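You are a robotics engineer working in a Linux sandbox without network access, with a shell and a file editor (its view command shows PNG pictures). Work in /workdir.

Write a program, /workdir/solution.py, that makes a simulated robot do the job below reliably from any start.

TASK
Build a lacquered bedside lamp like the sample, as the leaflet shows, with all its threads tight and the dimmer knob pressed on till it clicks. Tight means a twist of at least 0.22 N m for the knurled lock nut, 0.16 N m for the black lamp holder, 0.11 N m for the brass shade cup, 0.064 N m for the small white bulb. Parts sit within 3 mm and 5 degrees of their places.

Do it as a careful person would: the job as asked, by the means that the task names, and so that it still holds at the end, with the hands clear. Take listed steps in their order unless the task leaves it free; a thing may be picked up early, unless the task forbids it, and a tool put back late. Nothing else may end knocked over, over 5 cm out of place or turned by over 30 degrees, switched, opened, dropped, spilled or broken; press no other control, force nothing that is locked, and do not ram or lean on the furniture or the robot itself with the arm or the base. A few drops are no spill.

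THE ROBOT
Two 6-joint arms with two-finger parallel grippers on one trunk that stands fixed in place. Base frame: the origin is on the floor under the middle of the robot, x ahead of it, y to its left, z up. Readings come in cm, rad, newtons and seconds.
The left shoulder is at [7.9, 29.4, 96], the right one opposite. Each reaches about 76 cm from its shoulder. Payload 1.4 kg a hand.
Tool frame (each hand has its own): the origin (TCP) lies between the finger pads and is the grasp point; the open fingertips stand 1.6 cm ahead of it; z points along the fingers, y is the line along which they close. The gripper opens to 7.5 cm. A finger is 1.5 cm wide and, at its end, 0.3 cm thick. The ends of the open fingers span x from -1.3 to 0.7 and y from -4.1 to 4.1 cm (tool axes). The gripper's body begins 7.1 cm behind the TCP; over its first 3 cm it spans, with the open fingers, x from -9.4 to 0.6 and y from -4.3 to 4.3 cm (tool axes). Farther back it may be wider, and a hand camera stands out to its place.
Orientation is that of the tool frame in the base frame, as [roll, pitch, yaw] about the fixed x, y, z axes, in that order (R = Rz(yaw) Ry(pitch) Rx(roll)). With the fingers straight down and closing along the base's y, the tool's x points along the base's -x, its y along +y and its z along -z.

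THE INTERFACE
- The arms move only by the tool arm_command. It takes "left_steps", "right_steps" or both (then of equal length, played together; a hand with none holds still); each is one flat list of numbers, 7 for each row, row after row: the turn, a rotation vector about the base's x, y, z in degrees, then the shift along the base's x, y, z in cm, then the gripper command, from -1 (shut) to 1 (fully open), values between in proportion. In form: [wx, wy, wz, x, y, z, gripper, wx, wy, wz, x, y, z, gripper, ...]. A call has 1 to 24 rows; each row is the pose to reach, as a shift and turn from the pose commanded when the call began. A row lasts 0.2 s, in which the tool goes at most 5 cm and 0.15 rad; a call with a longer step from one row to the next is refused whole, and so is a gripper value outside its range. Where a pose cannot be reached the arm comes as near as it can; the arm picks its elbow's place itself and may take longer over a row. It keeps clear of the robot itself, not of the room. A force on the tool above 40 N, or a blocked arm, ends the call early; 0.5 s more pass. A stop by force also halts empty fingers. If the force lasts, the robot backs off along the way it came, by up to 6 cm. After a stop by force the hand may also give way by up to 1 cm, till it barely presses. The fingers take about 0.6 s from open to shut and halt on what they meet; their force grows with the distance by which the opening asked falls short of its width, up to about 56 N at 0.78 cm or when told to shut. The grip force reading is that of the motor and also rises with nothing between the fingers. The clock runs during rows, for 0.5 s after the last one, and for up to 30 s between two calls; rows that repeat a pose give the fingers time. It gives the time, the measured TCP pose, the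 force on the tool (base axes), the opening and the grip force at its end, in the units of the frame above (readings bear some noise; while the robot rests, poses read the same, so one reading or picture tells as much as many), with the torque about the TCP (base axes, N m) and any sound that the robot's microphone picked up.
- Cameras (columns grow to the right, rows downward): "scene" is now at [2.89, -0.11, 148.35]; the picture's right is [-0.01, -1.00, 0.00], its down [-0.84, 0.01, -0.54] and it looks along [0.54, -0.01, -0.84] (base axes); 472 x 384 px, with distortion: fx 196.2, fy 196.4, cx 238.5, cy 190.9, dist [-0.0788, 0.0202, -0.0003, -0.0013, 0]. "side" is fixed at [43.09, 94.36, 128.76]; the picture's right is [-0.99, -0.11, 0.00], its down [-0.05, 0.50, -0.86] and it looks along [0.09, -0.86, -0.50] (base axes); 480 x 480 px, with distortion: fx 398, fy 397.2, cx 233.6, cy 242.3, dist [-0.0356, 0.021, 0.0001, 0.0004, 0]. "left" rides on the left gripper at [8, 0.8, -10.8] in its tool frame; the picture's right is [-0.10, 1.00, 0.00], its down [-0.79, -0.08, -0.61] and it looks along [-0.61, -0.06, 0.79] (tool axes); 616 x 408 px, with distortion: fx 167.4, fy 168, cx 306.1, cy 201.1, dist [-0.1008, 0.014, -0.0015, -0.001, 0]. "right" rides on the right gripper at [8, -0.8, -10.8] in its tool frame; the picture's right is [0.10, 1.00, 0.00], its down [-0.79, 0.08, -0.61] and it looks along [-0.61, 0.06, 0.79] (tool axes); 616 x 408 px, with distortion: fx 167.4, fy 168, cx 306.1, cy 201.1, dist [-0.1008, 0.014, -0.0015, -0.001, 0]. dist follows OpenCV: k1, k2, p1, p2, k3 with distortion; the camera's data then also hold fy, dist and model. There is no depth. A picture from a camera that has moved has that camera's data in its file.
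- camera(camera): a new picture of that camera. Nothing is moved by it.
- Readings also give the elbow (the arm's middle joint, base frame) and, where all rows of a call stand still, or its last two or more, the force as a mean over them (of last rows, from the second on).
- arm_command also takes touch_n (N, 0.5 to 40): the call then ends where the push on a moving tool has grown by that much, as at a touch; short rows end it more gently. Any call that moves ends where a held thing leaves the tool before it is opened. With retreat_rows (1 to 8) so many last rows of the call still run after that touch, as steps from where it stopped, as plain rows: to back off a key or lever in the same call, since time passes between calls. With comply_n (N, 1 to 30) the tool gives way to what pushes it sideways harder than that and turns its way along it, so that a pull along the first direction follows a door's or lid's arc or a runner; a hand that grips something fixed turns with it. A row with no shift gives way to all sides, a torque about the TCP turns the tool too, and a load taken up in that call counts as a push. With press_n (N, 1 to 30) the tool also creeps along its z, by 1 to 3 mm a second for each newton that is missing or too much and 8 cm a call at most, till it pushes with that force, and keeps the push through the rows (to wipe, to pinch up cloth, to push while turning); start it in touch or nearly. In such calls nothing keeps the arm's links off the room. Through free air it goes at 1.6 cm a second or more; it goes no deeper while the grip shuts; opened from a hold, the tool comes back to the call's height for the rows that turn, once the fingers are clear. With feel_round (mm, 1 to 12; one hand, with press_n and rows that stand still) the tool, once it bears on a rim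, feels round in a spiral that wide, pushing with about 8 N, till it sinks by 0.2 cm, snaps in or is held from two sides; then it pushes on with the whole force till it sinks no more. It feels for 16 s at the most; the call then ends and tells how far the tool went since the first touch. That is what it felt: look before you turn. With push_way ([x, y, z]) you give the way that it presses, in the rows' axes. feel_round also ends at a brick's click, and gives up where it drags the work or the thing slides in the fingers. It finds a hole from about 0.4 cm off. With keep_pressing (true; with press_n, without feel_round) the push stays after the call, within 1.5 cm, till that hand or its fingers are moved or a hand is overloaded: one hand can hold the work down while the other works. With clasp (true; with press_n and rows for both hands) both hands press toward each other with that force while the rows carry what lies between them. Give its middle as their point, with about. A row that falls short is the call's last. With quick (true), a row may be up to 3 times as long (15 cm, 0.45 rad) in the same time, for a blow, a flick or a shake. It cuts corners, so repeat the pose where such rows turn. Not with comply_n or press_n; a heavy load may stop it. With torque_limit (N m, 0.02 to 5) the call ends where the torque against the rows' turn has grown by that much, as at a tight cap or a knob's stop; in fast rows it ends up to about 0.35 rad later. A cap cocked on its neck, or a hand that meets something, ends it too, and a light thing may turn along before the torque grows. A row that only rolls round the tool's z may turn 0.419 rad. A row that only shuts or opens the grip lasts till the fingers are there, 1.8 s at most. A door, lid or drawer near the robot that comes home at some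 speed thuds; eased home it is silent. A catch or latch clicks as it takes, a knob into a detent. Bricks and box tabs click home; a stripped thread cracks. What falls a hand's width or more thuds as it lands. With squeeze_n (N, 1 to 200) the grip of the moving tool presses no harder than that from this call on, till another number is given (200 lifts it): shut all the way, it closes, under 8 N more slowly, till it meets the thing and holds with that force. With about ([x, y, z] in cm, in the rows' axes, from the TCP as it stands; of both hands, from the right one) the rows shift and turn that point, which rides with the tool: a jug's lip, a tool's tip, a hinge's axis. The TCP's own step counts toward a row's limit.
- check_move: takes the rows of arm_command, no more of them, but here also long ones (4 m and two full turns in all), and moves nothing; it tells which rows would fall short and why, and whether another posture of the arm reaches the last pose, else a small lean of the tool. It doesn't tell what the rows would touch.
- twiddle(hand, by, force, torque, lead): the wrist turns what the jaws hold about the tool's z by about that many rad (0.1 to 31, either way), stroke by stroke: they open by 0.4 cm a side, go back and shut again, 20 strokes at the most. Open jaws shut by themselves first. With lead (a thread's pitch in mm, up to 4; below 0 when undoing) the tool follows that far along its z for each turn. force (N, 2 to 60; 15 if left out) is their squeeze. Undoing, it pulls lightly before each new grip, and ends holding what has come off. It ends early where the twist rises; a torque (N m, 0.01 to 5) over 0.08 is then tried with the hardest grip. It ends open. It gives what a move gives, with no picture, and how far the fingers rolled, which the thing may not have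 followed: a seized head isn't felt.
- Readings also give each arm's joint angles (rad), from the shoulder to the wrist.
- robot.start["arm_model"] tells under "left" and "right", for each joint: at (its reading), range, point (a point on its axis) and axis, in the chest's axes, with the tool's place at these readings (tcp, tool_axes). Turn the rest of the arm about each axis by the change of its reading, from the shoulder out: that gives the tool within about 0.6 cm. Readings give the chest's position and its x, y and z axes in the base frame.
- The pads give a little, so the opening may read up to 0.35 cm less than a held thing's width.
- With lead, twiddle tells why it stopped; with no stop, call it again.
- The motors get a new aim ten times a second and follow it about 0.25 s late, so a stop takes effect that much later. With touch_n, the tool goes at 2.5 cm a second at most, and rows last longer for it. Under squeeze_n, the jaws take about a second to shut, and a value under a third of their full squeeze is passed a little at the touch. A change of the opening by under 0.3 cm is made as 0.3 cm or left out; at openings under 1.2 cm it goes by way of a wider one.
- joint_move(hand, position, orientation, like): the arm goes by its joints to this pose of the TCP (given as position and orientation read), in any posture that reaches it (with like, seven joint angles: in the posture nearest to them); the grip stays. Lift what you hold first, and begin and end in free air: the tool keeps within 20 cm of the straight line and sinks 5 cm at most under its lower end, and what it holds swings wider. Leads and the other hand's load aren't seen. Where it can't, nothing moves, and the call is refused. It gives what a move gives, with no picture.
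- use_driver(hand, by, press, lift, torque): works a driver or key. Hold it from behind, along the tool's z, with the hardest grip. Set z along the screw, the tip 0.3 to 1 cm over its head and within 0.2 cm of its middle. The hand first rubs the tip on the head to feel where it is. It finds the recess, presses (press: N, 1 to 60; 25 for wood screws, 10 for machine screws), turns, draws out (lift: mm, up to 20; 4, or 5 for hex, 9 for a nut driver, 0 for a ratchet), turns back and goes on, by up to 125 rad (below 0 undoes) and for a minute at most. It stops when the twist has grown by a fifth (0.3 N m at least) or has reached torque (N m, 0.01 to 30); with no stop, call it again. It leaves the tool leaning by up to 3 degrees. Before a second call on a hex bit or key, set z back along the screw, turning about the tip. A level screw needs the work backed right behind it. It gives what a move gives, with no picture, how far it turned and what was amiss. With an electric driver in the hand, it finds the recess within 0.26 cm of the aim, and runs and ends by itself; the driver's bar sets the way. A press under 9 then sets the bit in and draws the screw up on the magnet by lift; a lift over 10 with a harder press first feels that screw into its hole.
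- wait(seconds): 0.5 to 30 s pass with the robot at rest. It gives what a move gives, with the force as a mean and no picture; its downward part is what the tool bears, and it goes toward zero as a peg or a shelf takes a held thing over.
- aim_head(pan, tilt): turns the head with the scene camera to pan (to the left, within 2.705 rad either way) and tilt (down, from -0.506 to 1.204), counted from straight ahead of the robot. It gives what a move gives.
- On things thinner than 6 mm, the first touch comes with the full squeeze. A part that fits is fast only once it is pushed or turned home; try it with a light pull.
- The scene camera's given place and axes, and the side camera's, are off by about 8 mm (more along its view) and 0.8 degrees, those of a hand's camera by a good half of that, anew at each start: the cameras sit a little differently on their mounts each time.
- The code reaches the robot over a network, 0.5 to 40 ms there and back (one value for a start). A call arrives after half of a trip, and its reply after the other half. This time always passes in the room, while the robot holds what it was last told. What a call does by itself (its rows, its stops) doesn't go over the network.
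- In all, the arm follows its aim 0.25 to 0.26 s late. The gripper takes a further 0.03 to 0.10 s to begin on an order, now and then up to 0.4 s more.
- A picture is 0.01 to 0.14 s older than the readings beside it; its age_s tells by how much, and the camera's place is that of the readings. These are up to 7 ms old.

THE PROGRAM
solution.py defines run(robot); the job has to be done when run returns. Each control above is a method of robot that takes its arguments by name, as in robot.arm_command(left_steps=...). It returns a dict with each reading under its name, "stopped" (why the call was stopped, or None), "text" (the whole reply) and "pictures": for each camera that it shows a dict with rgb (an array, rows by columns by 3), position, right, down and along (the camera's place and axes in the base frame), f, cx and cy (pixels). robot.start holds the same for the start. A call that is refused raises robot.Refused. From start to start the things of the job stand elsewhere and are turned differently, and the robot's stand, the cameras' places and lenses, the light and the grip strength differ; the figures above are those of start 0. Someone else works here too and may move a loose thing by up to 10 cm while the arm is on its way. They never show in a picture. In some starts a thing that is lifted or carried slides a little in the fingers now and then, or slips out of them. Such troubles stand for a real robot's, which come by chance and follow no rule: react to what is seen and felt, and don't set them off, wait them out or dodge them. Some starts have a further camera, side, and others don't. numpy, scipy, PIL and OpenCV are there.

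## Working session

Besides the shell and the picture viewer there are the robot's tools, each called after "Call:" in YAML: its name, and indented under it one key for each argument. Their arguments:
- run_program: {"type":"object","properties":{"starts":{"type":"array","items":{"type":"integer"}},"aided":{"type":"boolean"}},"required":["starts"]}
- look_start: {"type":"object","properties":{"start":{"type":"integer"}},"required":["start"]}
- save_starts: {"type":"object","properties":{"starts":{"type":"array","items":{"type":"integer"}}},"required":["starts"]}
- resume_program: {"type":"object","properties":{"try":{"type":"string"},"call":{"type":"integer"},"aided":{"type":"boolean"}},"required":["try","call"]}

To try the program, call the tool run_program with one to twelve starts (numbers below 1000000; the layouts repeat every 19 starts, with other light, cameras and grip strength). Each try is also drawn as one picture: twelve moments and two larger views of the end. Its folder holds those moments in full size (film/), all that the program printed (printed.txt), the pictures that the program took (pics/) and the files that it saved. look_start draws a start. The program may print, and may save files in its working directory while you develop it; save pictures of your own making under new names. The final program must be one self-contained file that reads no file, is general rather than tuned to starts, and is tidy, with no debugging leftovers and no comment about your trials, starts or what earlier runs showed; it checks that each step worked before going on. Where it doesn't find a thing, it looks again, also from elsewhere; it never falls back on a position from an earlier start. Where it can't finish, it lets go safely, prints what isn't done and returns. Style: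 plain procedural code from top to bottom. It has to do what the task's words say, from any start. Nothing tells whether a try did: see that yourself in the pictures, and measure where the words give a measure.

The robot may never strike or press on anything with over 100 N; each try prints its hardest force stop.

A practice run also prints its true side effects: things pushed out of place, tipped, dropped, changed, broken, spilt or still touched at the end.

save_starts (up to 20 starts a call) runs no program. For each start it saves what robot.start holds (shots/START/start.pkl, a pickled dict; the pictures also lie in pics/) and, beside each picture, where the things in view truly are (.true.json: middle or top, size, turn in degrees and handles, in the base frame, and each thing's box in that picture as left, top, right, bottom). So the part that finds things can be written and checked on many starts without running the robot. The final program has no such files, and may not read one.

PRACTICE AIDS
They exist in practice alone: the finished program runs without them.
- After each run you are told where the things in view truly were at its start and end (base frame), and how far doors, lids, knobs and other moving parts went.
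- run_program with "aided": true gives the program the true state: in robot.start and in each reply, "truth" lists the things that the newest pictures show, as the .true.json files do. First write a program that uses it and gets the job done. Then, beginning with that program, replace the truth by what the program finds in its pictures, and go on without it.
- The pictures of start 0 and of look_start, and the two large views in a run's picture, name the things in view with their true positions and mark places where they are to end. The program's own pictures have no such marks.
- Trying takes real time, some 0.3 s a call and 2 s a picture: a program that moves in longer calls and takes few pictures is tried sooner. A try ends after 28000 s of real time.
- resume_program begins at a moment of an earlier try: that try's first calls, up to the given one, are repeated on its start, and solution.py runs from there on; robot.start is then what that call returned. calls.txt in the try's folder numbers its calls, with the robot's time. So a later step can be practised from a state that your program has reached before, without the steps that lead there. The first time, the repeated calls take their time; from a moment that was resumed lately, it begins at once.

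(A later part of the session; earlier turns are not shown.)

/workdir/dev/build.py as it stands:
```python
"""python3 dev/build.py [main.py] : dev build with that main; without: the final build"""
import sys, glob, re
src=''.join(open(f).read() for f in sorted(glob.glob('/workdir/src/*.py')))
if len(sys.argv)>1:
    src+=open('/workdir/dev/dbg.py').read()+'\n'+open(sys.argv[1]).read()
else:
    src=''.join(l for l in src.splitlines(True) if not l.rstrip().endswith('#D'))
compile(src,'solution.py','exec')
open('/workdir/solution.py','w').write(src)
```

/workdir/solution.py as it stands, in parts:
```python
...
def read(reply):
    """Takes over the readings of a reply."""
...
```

```bash
cd /workdir && cat src/60_build*; cat dev/m5.py; cat dev/dbg.py
```

```text
# ---------------------------------------------------------------- putting on

# For the parts that do not just slip over the rod: the height of the rim that they go over or into, and how deep they are then in.
RIMS = {"nut": (ROD_TOP, 0.35), "holder": (ROD_TOP, 0.25), "cup": (HOLDER_TOP, 0.35), "bulb": (HOLDER_TOP, 0.35),
        "shade": (21.4, 0.4), "crown": (28.2, 0.4), "knob": (3.15, 0.2)}
# For the threaded parts: their turns and pitch, the twist that makes them tight, and the squeeze for tightening them.
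THREADS = {"nut": (6, 0.15, 0.22, 45), "holder": (3, 0.15, 0.16, 45), "cup": (4, 0.15, 0.11, 22), "bulb": (4, 0.2, 0.064, 22)}


def rim_of(thing):
    """The middle of the rim that a thing goes over or into."""
    if thing["kind"] == "knob":
        return pin_top()
    if thing["kind"] == "crown":
        return apply(room_pose(first("shade"))[0], (RIMS["crown"][0] - first("shade")["level"]) * UP)
    return on_lamp(RIMS.get(thing["kind"], [ROD_TOP])[0])


def seat_of(thing):
    """The frame on the lamp's base in which a thing rests; a threaded one as far down as it has been turned."""
    turns, pitch = THREADS.get(thing["kind"], (0, 0))[:2]
    place = pose_of(first("pin"))[:2, 3] if thing["kind"] == "knob" else (0, 0)
    return frame([*place, thing["level"] + pitch * max(0, turns - thing.get("turned", 0) / 360)])


def put_on_lamp(thing):
    sigma = [0.08, 0.08, 0.1, 0.02, 0.02, 0] if thing["kind"] in ("shade", "crown") else [0.04, 0.04, 0.1, 0, 0, 0]
    put(thing, seat_of(thing), sigma, "base")


def is_seated(thing):
    if thing["on"] != "base":
        return False
    error = np.linalg.inv(seat_of(thing)) @ pose_of(thing)
    return np.linalg.norm(error[:3, 3]) < 0.7 and error[2, 2] > np.cos(0.12)


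def carry_over(hand, thing):
    """Carries the held thing to a little over where it goes on."""
    thing.update(carried=True, turned=0)
    above = approach_pose(hand, thing, pose_of(thing))
    if thing["kind"] == "knob":
        travel(hand, posture_for(hand, above @ frame([0, 0, -4])))
        glide(hand, above)
    else:
        travel(hand, posture_for(hand, above))


def line_up(hand, thing, offset):
    """Brings the held thing upright to just above its rim, by the pictures of both hands."""
    base = first("base")
    for _ in range(5):
        pose, goal = room_pose(thing)[0], rim_of(thing) + 0.7 * UP
        if np.linalg.norm(goal - pose[:3, 3]) > 0.9 or pose[2, 2] < np.cos(0.035):
            glide(hand, upright_pose(pose_of(thing), goal, hand_heading(hand)))
        watch(other(hand), rim_of(thing))
        relax(hand)
        loosen(thing["name"], [0.05, 0.03, 0.05, 0, 0.003, 0])
        loosen(base["name"], [0.03, 0.03, 0, 0, 0, 0])
        pictures = look(HANDS, [(thing, SLIDE), (base, SHIFT)])
        pose, goal = room_pose(thing)[0], rim_of(thing) + 0.7 * UP + offset
        miss = np.linalg.norm((goal - pose[:3, 3])[:2])
        log("  over", *[p["match"].get(t["name"]) for p in pictures for t in (thing, base)], value(thing["name"]), on_lamp(0)[:2], miss, pose[:2, 2])  #D
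        log("   absent", [shows_colour([p], thing["kind"], room_pose(base)[0] @ seat_of(thing)) for p in pictures], level=2)  #D
        if fit_of(pictures, base) < 0.3:
            raise Trouble("the lamp is not where it was")
        if pose[2, 2] < 0:
            raise Trouble(f"the {thing['kind']} is upside down")
        if pose[2, 2] > np.cos(0.045) and settle(hand, pose_of(thing)[:3, 3], goal, 0.05, 0.35) and miss < 0.4:
            return


def set_over(hand, thing):
    """Lines the held thing up and lowers it till its foot is well under the rim; tries round about if it is held up."""
    depth = RIMS.get(thing["kind"], (ROD_TOP, 0.33))[1]
    for attempt in range(9):
        line_up(hand, thing, 0.09 * np.sqrt(attempt) * level_way(137.5 * attempt))
        sink(hand, (room_pose(thing)[0][:3, 3] - rim_of(thing))[2] + depth + 0.5)
        for size in (0.8, 1.0, None):
            sunk = rim_of(thing) - room_pose(thing)[0][:3, 3]
            log("  sunk", sunk, (ARM[hand]["command"] - ARM[hand]["motor"])[1] * 1000, probe(thing))  #D
            if sunk[2] > depth * (1 - 0.05 * attempt) and np.hypot(*sunk[:2]) < 0.6:
                return
            if size:
                wiggle(hand, size)
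        sink(hand, -0.7 - sunk[2])
    raise Trouble(f"the {thing['kind']} does not go into its place")


def lower(hand, thing, height):
    """Takes the held thing down to a height on the lamp, if it is still above that, and sets it upright again."""
    foot = room_pose(thing)[0][:3, 3]
    foot[2] = min(foot[2], on_lamp(height)[2])
    glide(hand, upright_pose(pose_of(thing), foot, hand_heading(hand)), 0.35)


def bring_to_rest(hand, thing):
    """Lowers the held thing, with next to no force, till it rests on its seat."""
    height = seat_of(thing)[2, 3]
    if room_pose(thing)[0][2, 3] > on_lamp(height + 0.5)[2]:
        lower(hand, thing, height + 0.35)
    for _ in range(3):
        sink(hand, np.clip(room_pose(thing)[0][2, 3] - on_lamp(height - 0.4)[2], 0.3, 1.0))
        log("  rest", on_lamp(height) - room_pose(thing)[0][:3, 3], room_pose(thing)[0][:2, 2], (ARM[hand]["command"] - ARM[hand]["motor"])[1] * 1000, probe(thing))  #D
        if room_pose(thing)[0][2, 3] < on_lamp(height + 0.12)[2]:
            return


def set_on(thing):
    """Sets a part into the rim under it, or slips it down the rod as far as the hand can go."""
    hand = fetch(thing)
    carry_over(hand, thing)
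    set_over(hand, thing)
    if thing["kind"] in RIMS:
        bring_to_rest(hand, thing)
    else:
        tool = tool_now(hand)
        lower(hand, thing, max(thing["level"] + 0.15, ROD_TOP + 1.5 - 7.1 / max(-tool[2, 2], 0.6), ROD_TOP + 8.5 - body_height(tool)))
    set_jaws(hand, GRIPS[thing["kind"]][0] + 1.4)
    put_on_lamp(thing)
    back_off(hand)


def check_seated(thing):
    """Looks whether a part that has been let go on the lamp is there, and the shade or the crown whether it stands straight."""
    watch(other(STATE["busy"]), rim_of(thing))
    loosen(first("base")["name"], [0.05, 0.05, 0, 0, 0, 0])
    pictures = look(HANDS, [(thing, TOPPLE)] * (thing["kind"] in RIMS))
    shares = [shows_colour([picture], thing["kind"], room_pose(thing)[0]) for picture in pictures]
    log("  placed", thing["name"], [p["match"].get(thing["name"]) for p in pictures], shares, value(thing["name"]), on_lamp(0)[:2], true(thing["kind"].split()[-1]) if DEV.get("probe") else "")  #D
    if max(shares) < 0.3:
        lose(thing)
        raise Trouble(f"the {thing['kind']} is not to be seen on the lamp")
    if not is_seated(thing):
        raise Trouble(f"the {thing['kind']} sits crooked")


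# ---------------------------------------------------------------- threads

# Parts are turned by swinging the hand round the lamp, up to 54 degrees either way. It takes hold on their flats, 36 degrees apart.
SWING, FLAT = 54, 36


def ramp(angle, pace):
    """The angles, row by row, of a turn that starts and ends gently."""
    count = int(abs(angle) / pace) + 3
    speeds = np.minimum(np.minimum(np.arange(1, count + 1) / 2, np.arange(count, 0, -1) / 3), 1)
    return angle * np.cumsum(speeds) / speeds.sum()


def turning_pose(hand, thing, angle):
    """The tool frame for turning a thing on the lamp, at an angle from the shoulder's bearing."""
    return grip_pose(thing, 68, shoulder_bearing(hand, on_lamp(0)) + angle)


def stand_by(hand):
    """Brings a hand to where it sees the lamp's base and is out of the way of the other one's strokes."""
    heading = -75 * side_of(hand)
    travel(hand, posture_for(hand, hand_pose(on_lamp(21) - 24 * level_way(heading), 15, heading)))
    relax(hand)
    look([hand])


def follow_lamp(hand):
    """Looks with a hand that stands by whether the lamp has shifted."""
    loosen(first("base")["name"], [0.1, 0.1, 0, 0, 0, 0])
    return look([hand], [(first("base"), SHIFT)])


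def swing_open(hand, thing, angles):
    """Takes the open hand round a thing on the lamp through those angles."""
    ARM[hand]["grip"] = grip_for(GRIPS[thing["kind"]][0] + 2)
    trace(hand, [frame(STATE["miss"]) @ turning_pose(hand, thing, angle) for angle in angles])


def swing_back(hand, thing, angle):
    """Swings the open hand to where a stroke begins, and learns by how much it misses that place."""
    now = hand_heading(hand) - shoulder_bearing(hand, on_lamp(0))
    swing_open(hand, thing, now + ramp(angle - now, 7.8))
    STATE["miss"] = np.clip(STATE["miss"] + 0.6 * (turning_pose(hand, thing, angle) - tool_now(hand))[:3, 3], -0.4, 0.4)
    picture, = follow_lamp(other(hand))
    log("    lamp", picture["match"].get(first("base")["name"]), on_lamp(0)[:2], STATE["miss"], level=2)  #D


def turn_by(hand, start, angles):
    """Turns the shut hand clockwise from a frame, about the lamp's axis, which then lies just between the jaws."""
    axis = apply(start, apply(np.linalg.inv(start), on_lamp(0) + (start[2, 3] - TABLE) * UP) * [1, 0, 1])
    trace(hand, [turn_about(axis, -np.radians(angle) * UP) @ start for angle in angles])


def note_turn(thing, angle):
    thing["turned"] += angle
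    thing["anchor"] = seat_of(thing)


def twist_on_lamp(hand):
    """The torque about the lamp's axis that the arm's motors give, joint friction included."""
    reply = STATE["reply"]
    return reply[hand + "_wrist_torque"][2] + np.cross(tool_now(hand)[:3, 3] - on_lamp(0), reply[hand + "_force"])[2] / 100


def try_pull(hand, thing, held):
    """Pulls lightly at a thing on the lamp. If it has not taken its thread, it comes away and is then held in that frame."""
    height = tool_now(hand)[2, 3]
    sink(hand, -1.7)
    log("  pulled", tool_now(hand)[2, 3] - height, probe(thing))  #D
    if tool_now(hand)[2, 3] - height > 0.6:
        put(thing, held, [0.1, 0.05, 0.1, 0.005, 0.02, 0.005], hand)
        lift(hand, thing)
    else:
        relax(hand)


def start_thread(hand, thing):
    """Sets the held thing on its thread and gives it a first turn."""
    carry_over(hand, thing)
    set_over(hand, thing)
    bring_to_rest(hand, thing)
    stand_by(other(hand))
    held = pose_of(thing)
    put_on_lamp(thing)
    note_turn(thing, FLAT)
    turn_by(hand, raised(tool_now(hand), -0.5), ramp(FLAT, 3))
    try_pull(hand, thing, held)


def take_again(thing):
    """Takes hold of a threaded thing that is on the lamp already and pulls at it. Gives the hand."""
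    hand = min(HANDS, key=lambda each: abs(shoulder_bearing(each, on_lamp(0))) + whim(15))
    STATE["busy"], ARM[hand]["grip"] = hand, grip_for(GRIPS[thing["kind"]][0] + 2)
    stand_by(other(hand))
    travel(hand, posture_for(hand, turning_pose(hand, thing, 0) @ frame([0, 0, -6])))
    follow_lamp(hand)
    glide(hand, turning_pose(hand, thing, 0))
    settle(hand, np.zeros(3), turning_pose(hand, thing, 0)[:3, 3], 0.2, 0.15)
    take_hold(hand, thing, 25)
    try_pull(hand, thing, held_frame(thing, tool_now(hand)))
    return hand


def run_down(hand, thing):
    """Screws a thing down in long strokes, with a light grip, to a little short of its seat."""
    twists = []
    while (left := 360 * THREADS[thing["kind"]][0] - FLAT - thing["turned"]) > 10:
        begin = SWING - (SWING + thing["turned"]) % FLAT
        angle = min(left, begin + SWING)
        swing_back(hand, thing, begin)
        take_hold(hand, thing, 12)
        note_turn(thing, angle)
        turn_by(hand, tool_now(hand), ramp(angle, 7.8))
        twists.append(twist_on_lamp(hand))
        log("   stroke", STATE["reply"]["t"], thing["turned"], on_lamp(0)[:2], ARM[hand]["width"], twists[-1], np.array(STATE["reply"][hand + "_force"]), probe(thing))  #D
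        if twists[-1] > np.median(twists) + 0.15:
            return


def free_twist(hand, thing):
    """The twist that the arm's own friction takes as it turns by two flats, as a polynomial of the angle turned."""
    angles, twists = np.arange(8, 2 * FLAT + 1, 8), []
    swing_back(hand, thing, FLAT)
    for angle in angles:
        swing_open(hand, thing, [FLAT - angle + 4, FLAT - angle])
        twists.append(twist_on_lamp(hand))
    log("   free", np.array(twists))  #D
    return np.polyfit(angles, twists, 2)


def tighten(hand, thing):
    """Turns a thing on in small steps till the twist is amply enough, or has been enough over a long turn."""
    need, squeeze = THREADS[thing["kind"]][2:]
    friction, firm_turn = free_twist(hand, thing), 0
    for _ in range(10):
        swing_back(hand, thing, FLAT)
        take_hold(hand, thing, squeeze)
        start, angle, twists = tool_now(hand), 0, [0, 0]
        while angle < 2 * FLAT - 1:
            step = 8 if twists[-1] < 0.05 else 3 if twists[-1] < need + 0.03 else 1 if twists[-1] < need + 0.12 else 0.3
            step = min(step, 2 * FLAT - angle, 3 if firm_turn else 8)
            turn_by(hand, start, [angle + step / 2, angle + step])
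            note_turn(thing, step)
            angle += step
            twists.append(twist_on_lamp(hand) - np.polyval(friction, angle))
            firm_turn += step * (min(twists[-2:]) > need + 0.06)
            if min(twists[-2:]) > need + 0.12 or firm_turn > 15:
                log("   tight", thing["name"], thing["turned"], angle, firm_turn, np.array(twists[2:]), probe(thing), level=0)  #D
                return
        log("   window", thing["turned"], np.array(twists[2:]), probe(thing))  #D
    raise Trouble(f"the {thing['kind']} does not get tight")


def screw_on(thing):
    hand = take_again(thing) if thing["on"] == "base" else fetch(thing)
    for _ in range(4):
        if thing["on"] == hand:
            start_thread(hand, thing)
    if thing["on"] == hand:
        raise Trouble(f"the {thing['kind']} does not take its thread")
    STATE["miss"] = np.zeros(3)
    set_jaws(hand, GRIPS[thing["kind"]][0] + 2)
    glide(hand, turning_pose(hand, thing, hand_heading(hand) - shoulder_bearing(hand, on_lamp(0))))
    run_down(hand, thing)
    tighten(hand, thing)
    note_turn(thing, 360)
    set_jaws(hand, GRIPS[thing["kind"]][0] + 2)
    back_off(hand)
    follow_lamp(other(hand))


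# ---------------------------------------------------------------- the knob

STIFFNESS = np.array([80, 80, 80, 10, 10, 10])


def look_for_pin():
    """Finds the knob's pin on the base from several sides."""
    pictures, front = [], on_lamp(2.5, np.array([-4.7, 0, 0]))
    THINGS[:] = [thing for thing in THINGS if thing["kind"] != "pin"]
    forget_wobbles()
    for hand in HANDS:
        STATE["busy"], ARM[hand]["grip"] = hand, 1.0
        for back, rise, tilt, swing in np.array([(7, 7, 35, 0), (7, 3, 42, 15)]) + whim([1, 1, 3, 15]):
            heading = shoulder_bearing(hand, front) + swing * side_of(hand)
            goal = posture_for(hand, hand_pose(front - back * level_way(heading) + rise * UP, tilt, heading))
            if is_clear(hand, goal, 1.0):
                travel(hand, goal)
                pictures.append(photograph(hand))
    adjust(pictures)
    pose = find_pin(pictures)
    keep_pictures(pictures[-1:], pictures)  #D
    if pose is None:
        raise Trouble("the knob's pin is not to be seen")
    THINGS.append(dict(name="pin", kind="pin", level=0))
    put(first("pin"), pose, [0.05, 0.1, 0.03, 0, 0, 0], "base")


def has_clicked():
    return "snap" in STATE["heard"] or "click" in STATE["heard"]


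def press_home(hand):
    """Presses down with the fingertips, harder and harder, till something clicks."""
    start = ARM[hand]["motor"]
    tool, axes, points = chain(hand, start)
    push = 0.12 * level_way(hand_heading(hand)) - UP
    per_newton = np.cross(axes, apply(tool, [0.5, 0, 1.3]) - points) @ push / 100 / STIFFNESS
    with contextlib.suppress(Trouble):
        for force in range(4, 35, 3):
            send(hand, [start + share * per_newton for share in (force - 1.5, force, force)])
            log("   press", force, STATE["reply"][hand + "_force"], apply(tool_now(hand), [0.7, 0, 1.6]) - pin_top(), ARM[hand]["width"], STATE["heard"])  #D
            if has_clicked():
                break
        send(hand, [start + share * per_newton for share in np.linspace(force, 0, 5)])


def fit_knob(knob):
    """Sets the knob on its pin and presses it home."""
    if first("pin") is None or knob["anchor"] is None or off_axis(room_pose(knob)[0]) > 7:
        look_for_pin()
    hand = fetch(knob)
    carry_over(hand, knob)
    STATE["heard"] = ""
    set_over(hand, knob)
    bring_to_rest(hand, knob)
    put_on_lamp(knob)
    for _ in range(3):
        take_hold(hand, knob, 55)
        press_home(hand)
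        set_jaws(hand, GRIPS["knob"][0] + 1.4)
        if has_clicked():
            back_off(hand)
            return
        glide(hand, raised(grip_pose(knob, 50, hand_heading(hand)), 0.3))
    lose(knob)
    raise Trouble("the knob does not click")


# ---------------------------------------------------------------- the job

def free_hand(hand):
    """Sets down what a hand holds, or else opens it and takes it a little away."""
    thing = held_thing(hand)
    if thing:
        set_jaws(hand, 0)
        if grips(hand, thing):
            lift(hand, thing)
            set_down(hand, thing)
            return
        lose(thing)
    set_jaws(hand, max(ARM[hand]["width"] + 2, 4))
    with contextlib.suppress(Trouble):
        back_off(hand)


def recover(thing):
    """Frees the working hand and looks where everything is. A part that was lost on its way may have slid into its place."""
    free_hand(STATE["busy"])
    survey()
    if thing.get("carried") and thing["on"] == "table" and (thing["anchor"] is None or off_axis(pose_of(thing)) < 1):
        put_on_lamp(thing)


def find_everything():
    """Looks over the table till all things are found, three times at most."""
    for retries in range(3):
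        STATE["retries"] = retries
        reset_belief()
        survey()
        log("missing", [thing["kind"] for thing in THINGS if thing["anchor"] is None], level=0)  #D
        if all(thing["anchor"] is not None for thing in THINGS):
            return
    if first("base")["anchor"] is None:
        raise Trouble("the lamp's base is not to be seen")


def build_in(thing):
    """Puts a part on the lamp and checks it; tries again where something goes wrong."""
    for retries in range(8):
        STATE["retries"] = retries
        try:
            if retries:
                recover(thing)
            if thing["kind"] in THREADS:
                screw_on(thing)
            elif thing["kind"] == "knob":
                fit_knob(thing)
            else:
                if not is_seated(thing):
                    set_on(thing)
                check_seated(thing)
            return
        except Trouble as trouble:
            print(f"Trouble with the {thing['kind']}: {trouble}")
            log("TROUBLE", thing["name"], STATE["reply"]["t"], trouble, level=2)  #D
    raise Trouble(f"the {thing['kind']} could not be put on")


def run(robot):
    set_up_arms(robot)
    done = 0
    try:
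        find_everything()
        for thing in THINGS[:len(PARTS)]:
            build_in(thing)
            checkpoint(thing["name"])  #D
            done += 1
        print("The lamp is built.")
    except Trouble as trouble:
        print(f"Stopped: {trouble}. Not done: {', '.join(kind for kind, _ in PARTS[done:])}.")
        with contextlib.suppress(Trouble):
            free_hand(STATE["busy"])
    for hand in HANDS:
        with contextlib.suppress(Trouble):
            park(hand)
full_run = run
def run(robot):
    robot = wrap(robot); DEV['save'] = True; DEV['level'] = 0; DEV['probe'] = bool(robot.start.get('truth'))
    try: full_run(robot)
    finally:
        log('end', STATE['reply']['t'], 'real', round(time.time() - DEV['t0']), level=0); dump()


import pickle, time, glob, os
np.set_printoptions(precision=2, suppress=True, linewidth=220)
LOG = []
DEV = dict(calls=0, level=1, shots=0, t0=time.time(), full=open('full.txt', 'w'))
def log(*a, level=1):
    a = [tuple(round(float(y), 2) if isinstance(y, (float, np.floating)) else y for y in x) if isinstance(x, tuple) else round(float(x), 2) if isinstance(x, (float, np.floating)) else x for x in a]
    print(DEV['calls'], *a, file=DEV['full'], flush=True)
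    if level <= DEV['level']: print(*a)
def wrap(robot):
    class W:
        start = robot.start
        Refused = robot.Refused
        def __getattr__(self, name):
            def f(**kw):
                r = getattr(robot, name)(**kw)
                DEV['calls'] += 1
                if r.get('truth'): DEV['truth'] = r['truth']
                LOG.append((DEV['calls'], name, kw, {k: v for k, v in r.items() if k not in ('pictures', 'text')}, {h: ARM[h]['command'] for h in ARM}))
                extra = [l for l in r['text'].split('\n') if l and not l.startswith(('left_', 'right_', 'chest', 'head', 't:', 'taken', 'stops so far', 'left joints', 'right joints'))]
                if extra: log('   >>', DEV['calls'], name, extra)
                return r
            return f
    return W()
def overlay(p, scale=2):
    im = cv2.resize((p['colours']*190).clip(0,255).astype(np.uint8), None, fx=scale, fy=scale, interpolation=cv2.INTER_CUBIC)
    ls = [l for t in placed_things() for l in outlines(p, t['kind'], room_pose(t, p['tools'])[0])]
    if p['camera'] in HANDS: ls += [outline(p, apply(p['tools'][p['camera']][0], f)) for f in fingers(p[p['camera']]['width'])]
    for l in ls:
        if l:
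            for u in l[1]: cv2.circle(im, tuple(((u+.5)*scale-.5).round().astype(int).tolist()), int(scale>2), (0,255,255), -1)
    return im[::-1, ::-1] if p['camera'] in HANDS else im
def keep_pictures(shown, pictures=None):
    pictures = pictures or shown
    for p in shown:
        cv2.imwrite(f"o{DEV['calls']:04d}{p['camera'][0]}.jpg", overlay(p)[:, :, ::-1], [cv2.IMWRITE_JPEG_QUALITY, 90])
    if DEV.get('save'):
        pickle.dump(([{k: v for k, v in p.items() if k not in ('colours', 'known', 'gaps')} for p in pictures], ARM, BELIEF, THINGS, {k: v for k, v in STATE.items() if k not in ('robot', 'sites', 'first pictures', 'fits')}), open(f"p{DEV['calls']:04d}.pkl", 'wb'))
def checkpoint(tag):
    log('== checkpoint', tag, 'call', DEV['calls'], 't', STATE['reply']['t'], 'real', round(time.time() - DEV['t0']))
    pickle.dump((ARM, BELIEF, THINGS, {k: v for k, v in STATE.items() if k not in ('robot', 'sites', 'first pictures', 'fits')}), open(f"ck{DEV['calls']}.pkl", 'wb'))
def restore(robot, run, call):
    a, b, t, s = pickle.load(open(f'/workdir/runs/{run}/ck{call}.pkl', 'rb'))
    ARM.update(a); BELIEF.update(b); THINGS[:] = t; STATE.update(s); STATE['robot'] = robot; DEV['calls'] = call
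def dump():
    pickle.dump(LOG, open('log.pkl', 'wb'))
def true(word):
    T = DEV.get('truth') or []
    T = T['things'] if isinstance(T, dict) else T
    return [{k: v for k, v in t.items() if k not in ('name', 'box', 'size')} for t in T if word in t['name']]
HALF={'nut':0.43,'holder':1.7,'cup':0.7,'bulb':2.8,'shade':3.9,'crown':1.05,'knob':0.55}
def probe(thing):
    if not DEV.get('probe') or thing['kind'] not in RIMS: return ''
    STATE['robot'].camera(camera='scene')
    return [(t['centre'], t['yaw'], t['tilt']) for t in true('amber' if thing['kind']=='shade' else thing['kind'].split()[-1])]
```

```bash
cd /workdir && python3 dev/build.py dev/m5.py && python3 -c "import ast;ast.parse(open('solution.py').read())" && cat dev/show.sh
```

```text
#!/bin/bash
# show.sh RUN [from] [to]
grep -v "settle\|via\|  watch\|\['stops so far: [0-9]*'\]$" /workdir/runs/$1/full.txt | awk -v a=${2:-0} -v b=${3:-99999} '$1>=a && $1<=b' | sed 's/np.float64//g; s/\(\.[0-9][0-9]\)[0-9]\{3,\}/\1/g' | cut -c1-${W:-200}
```

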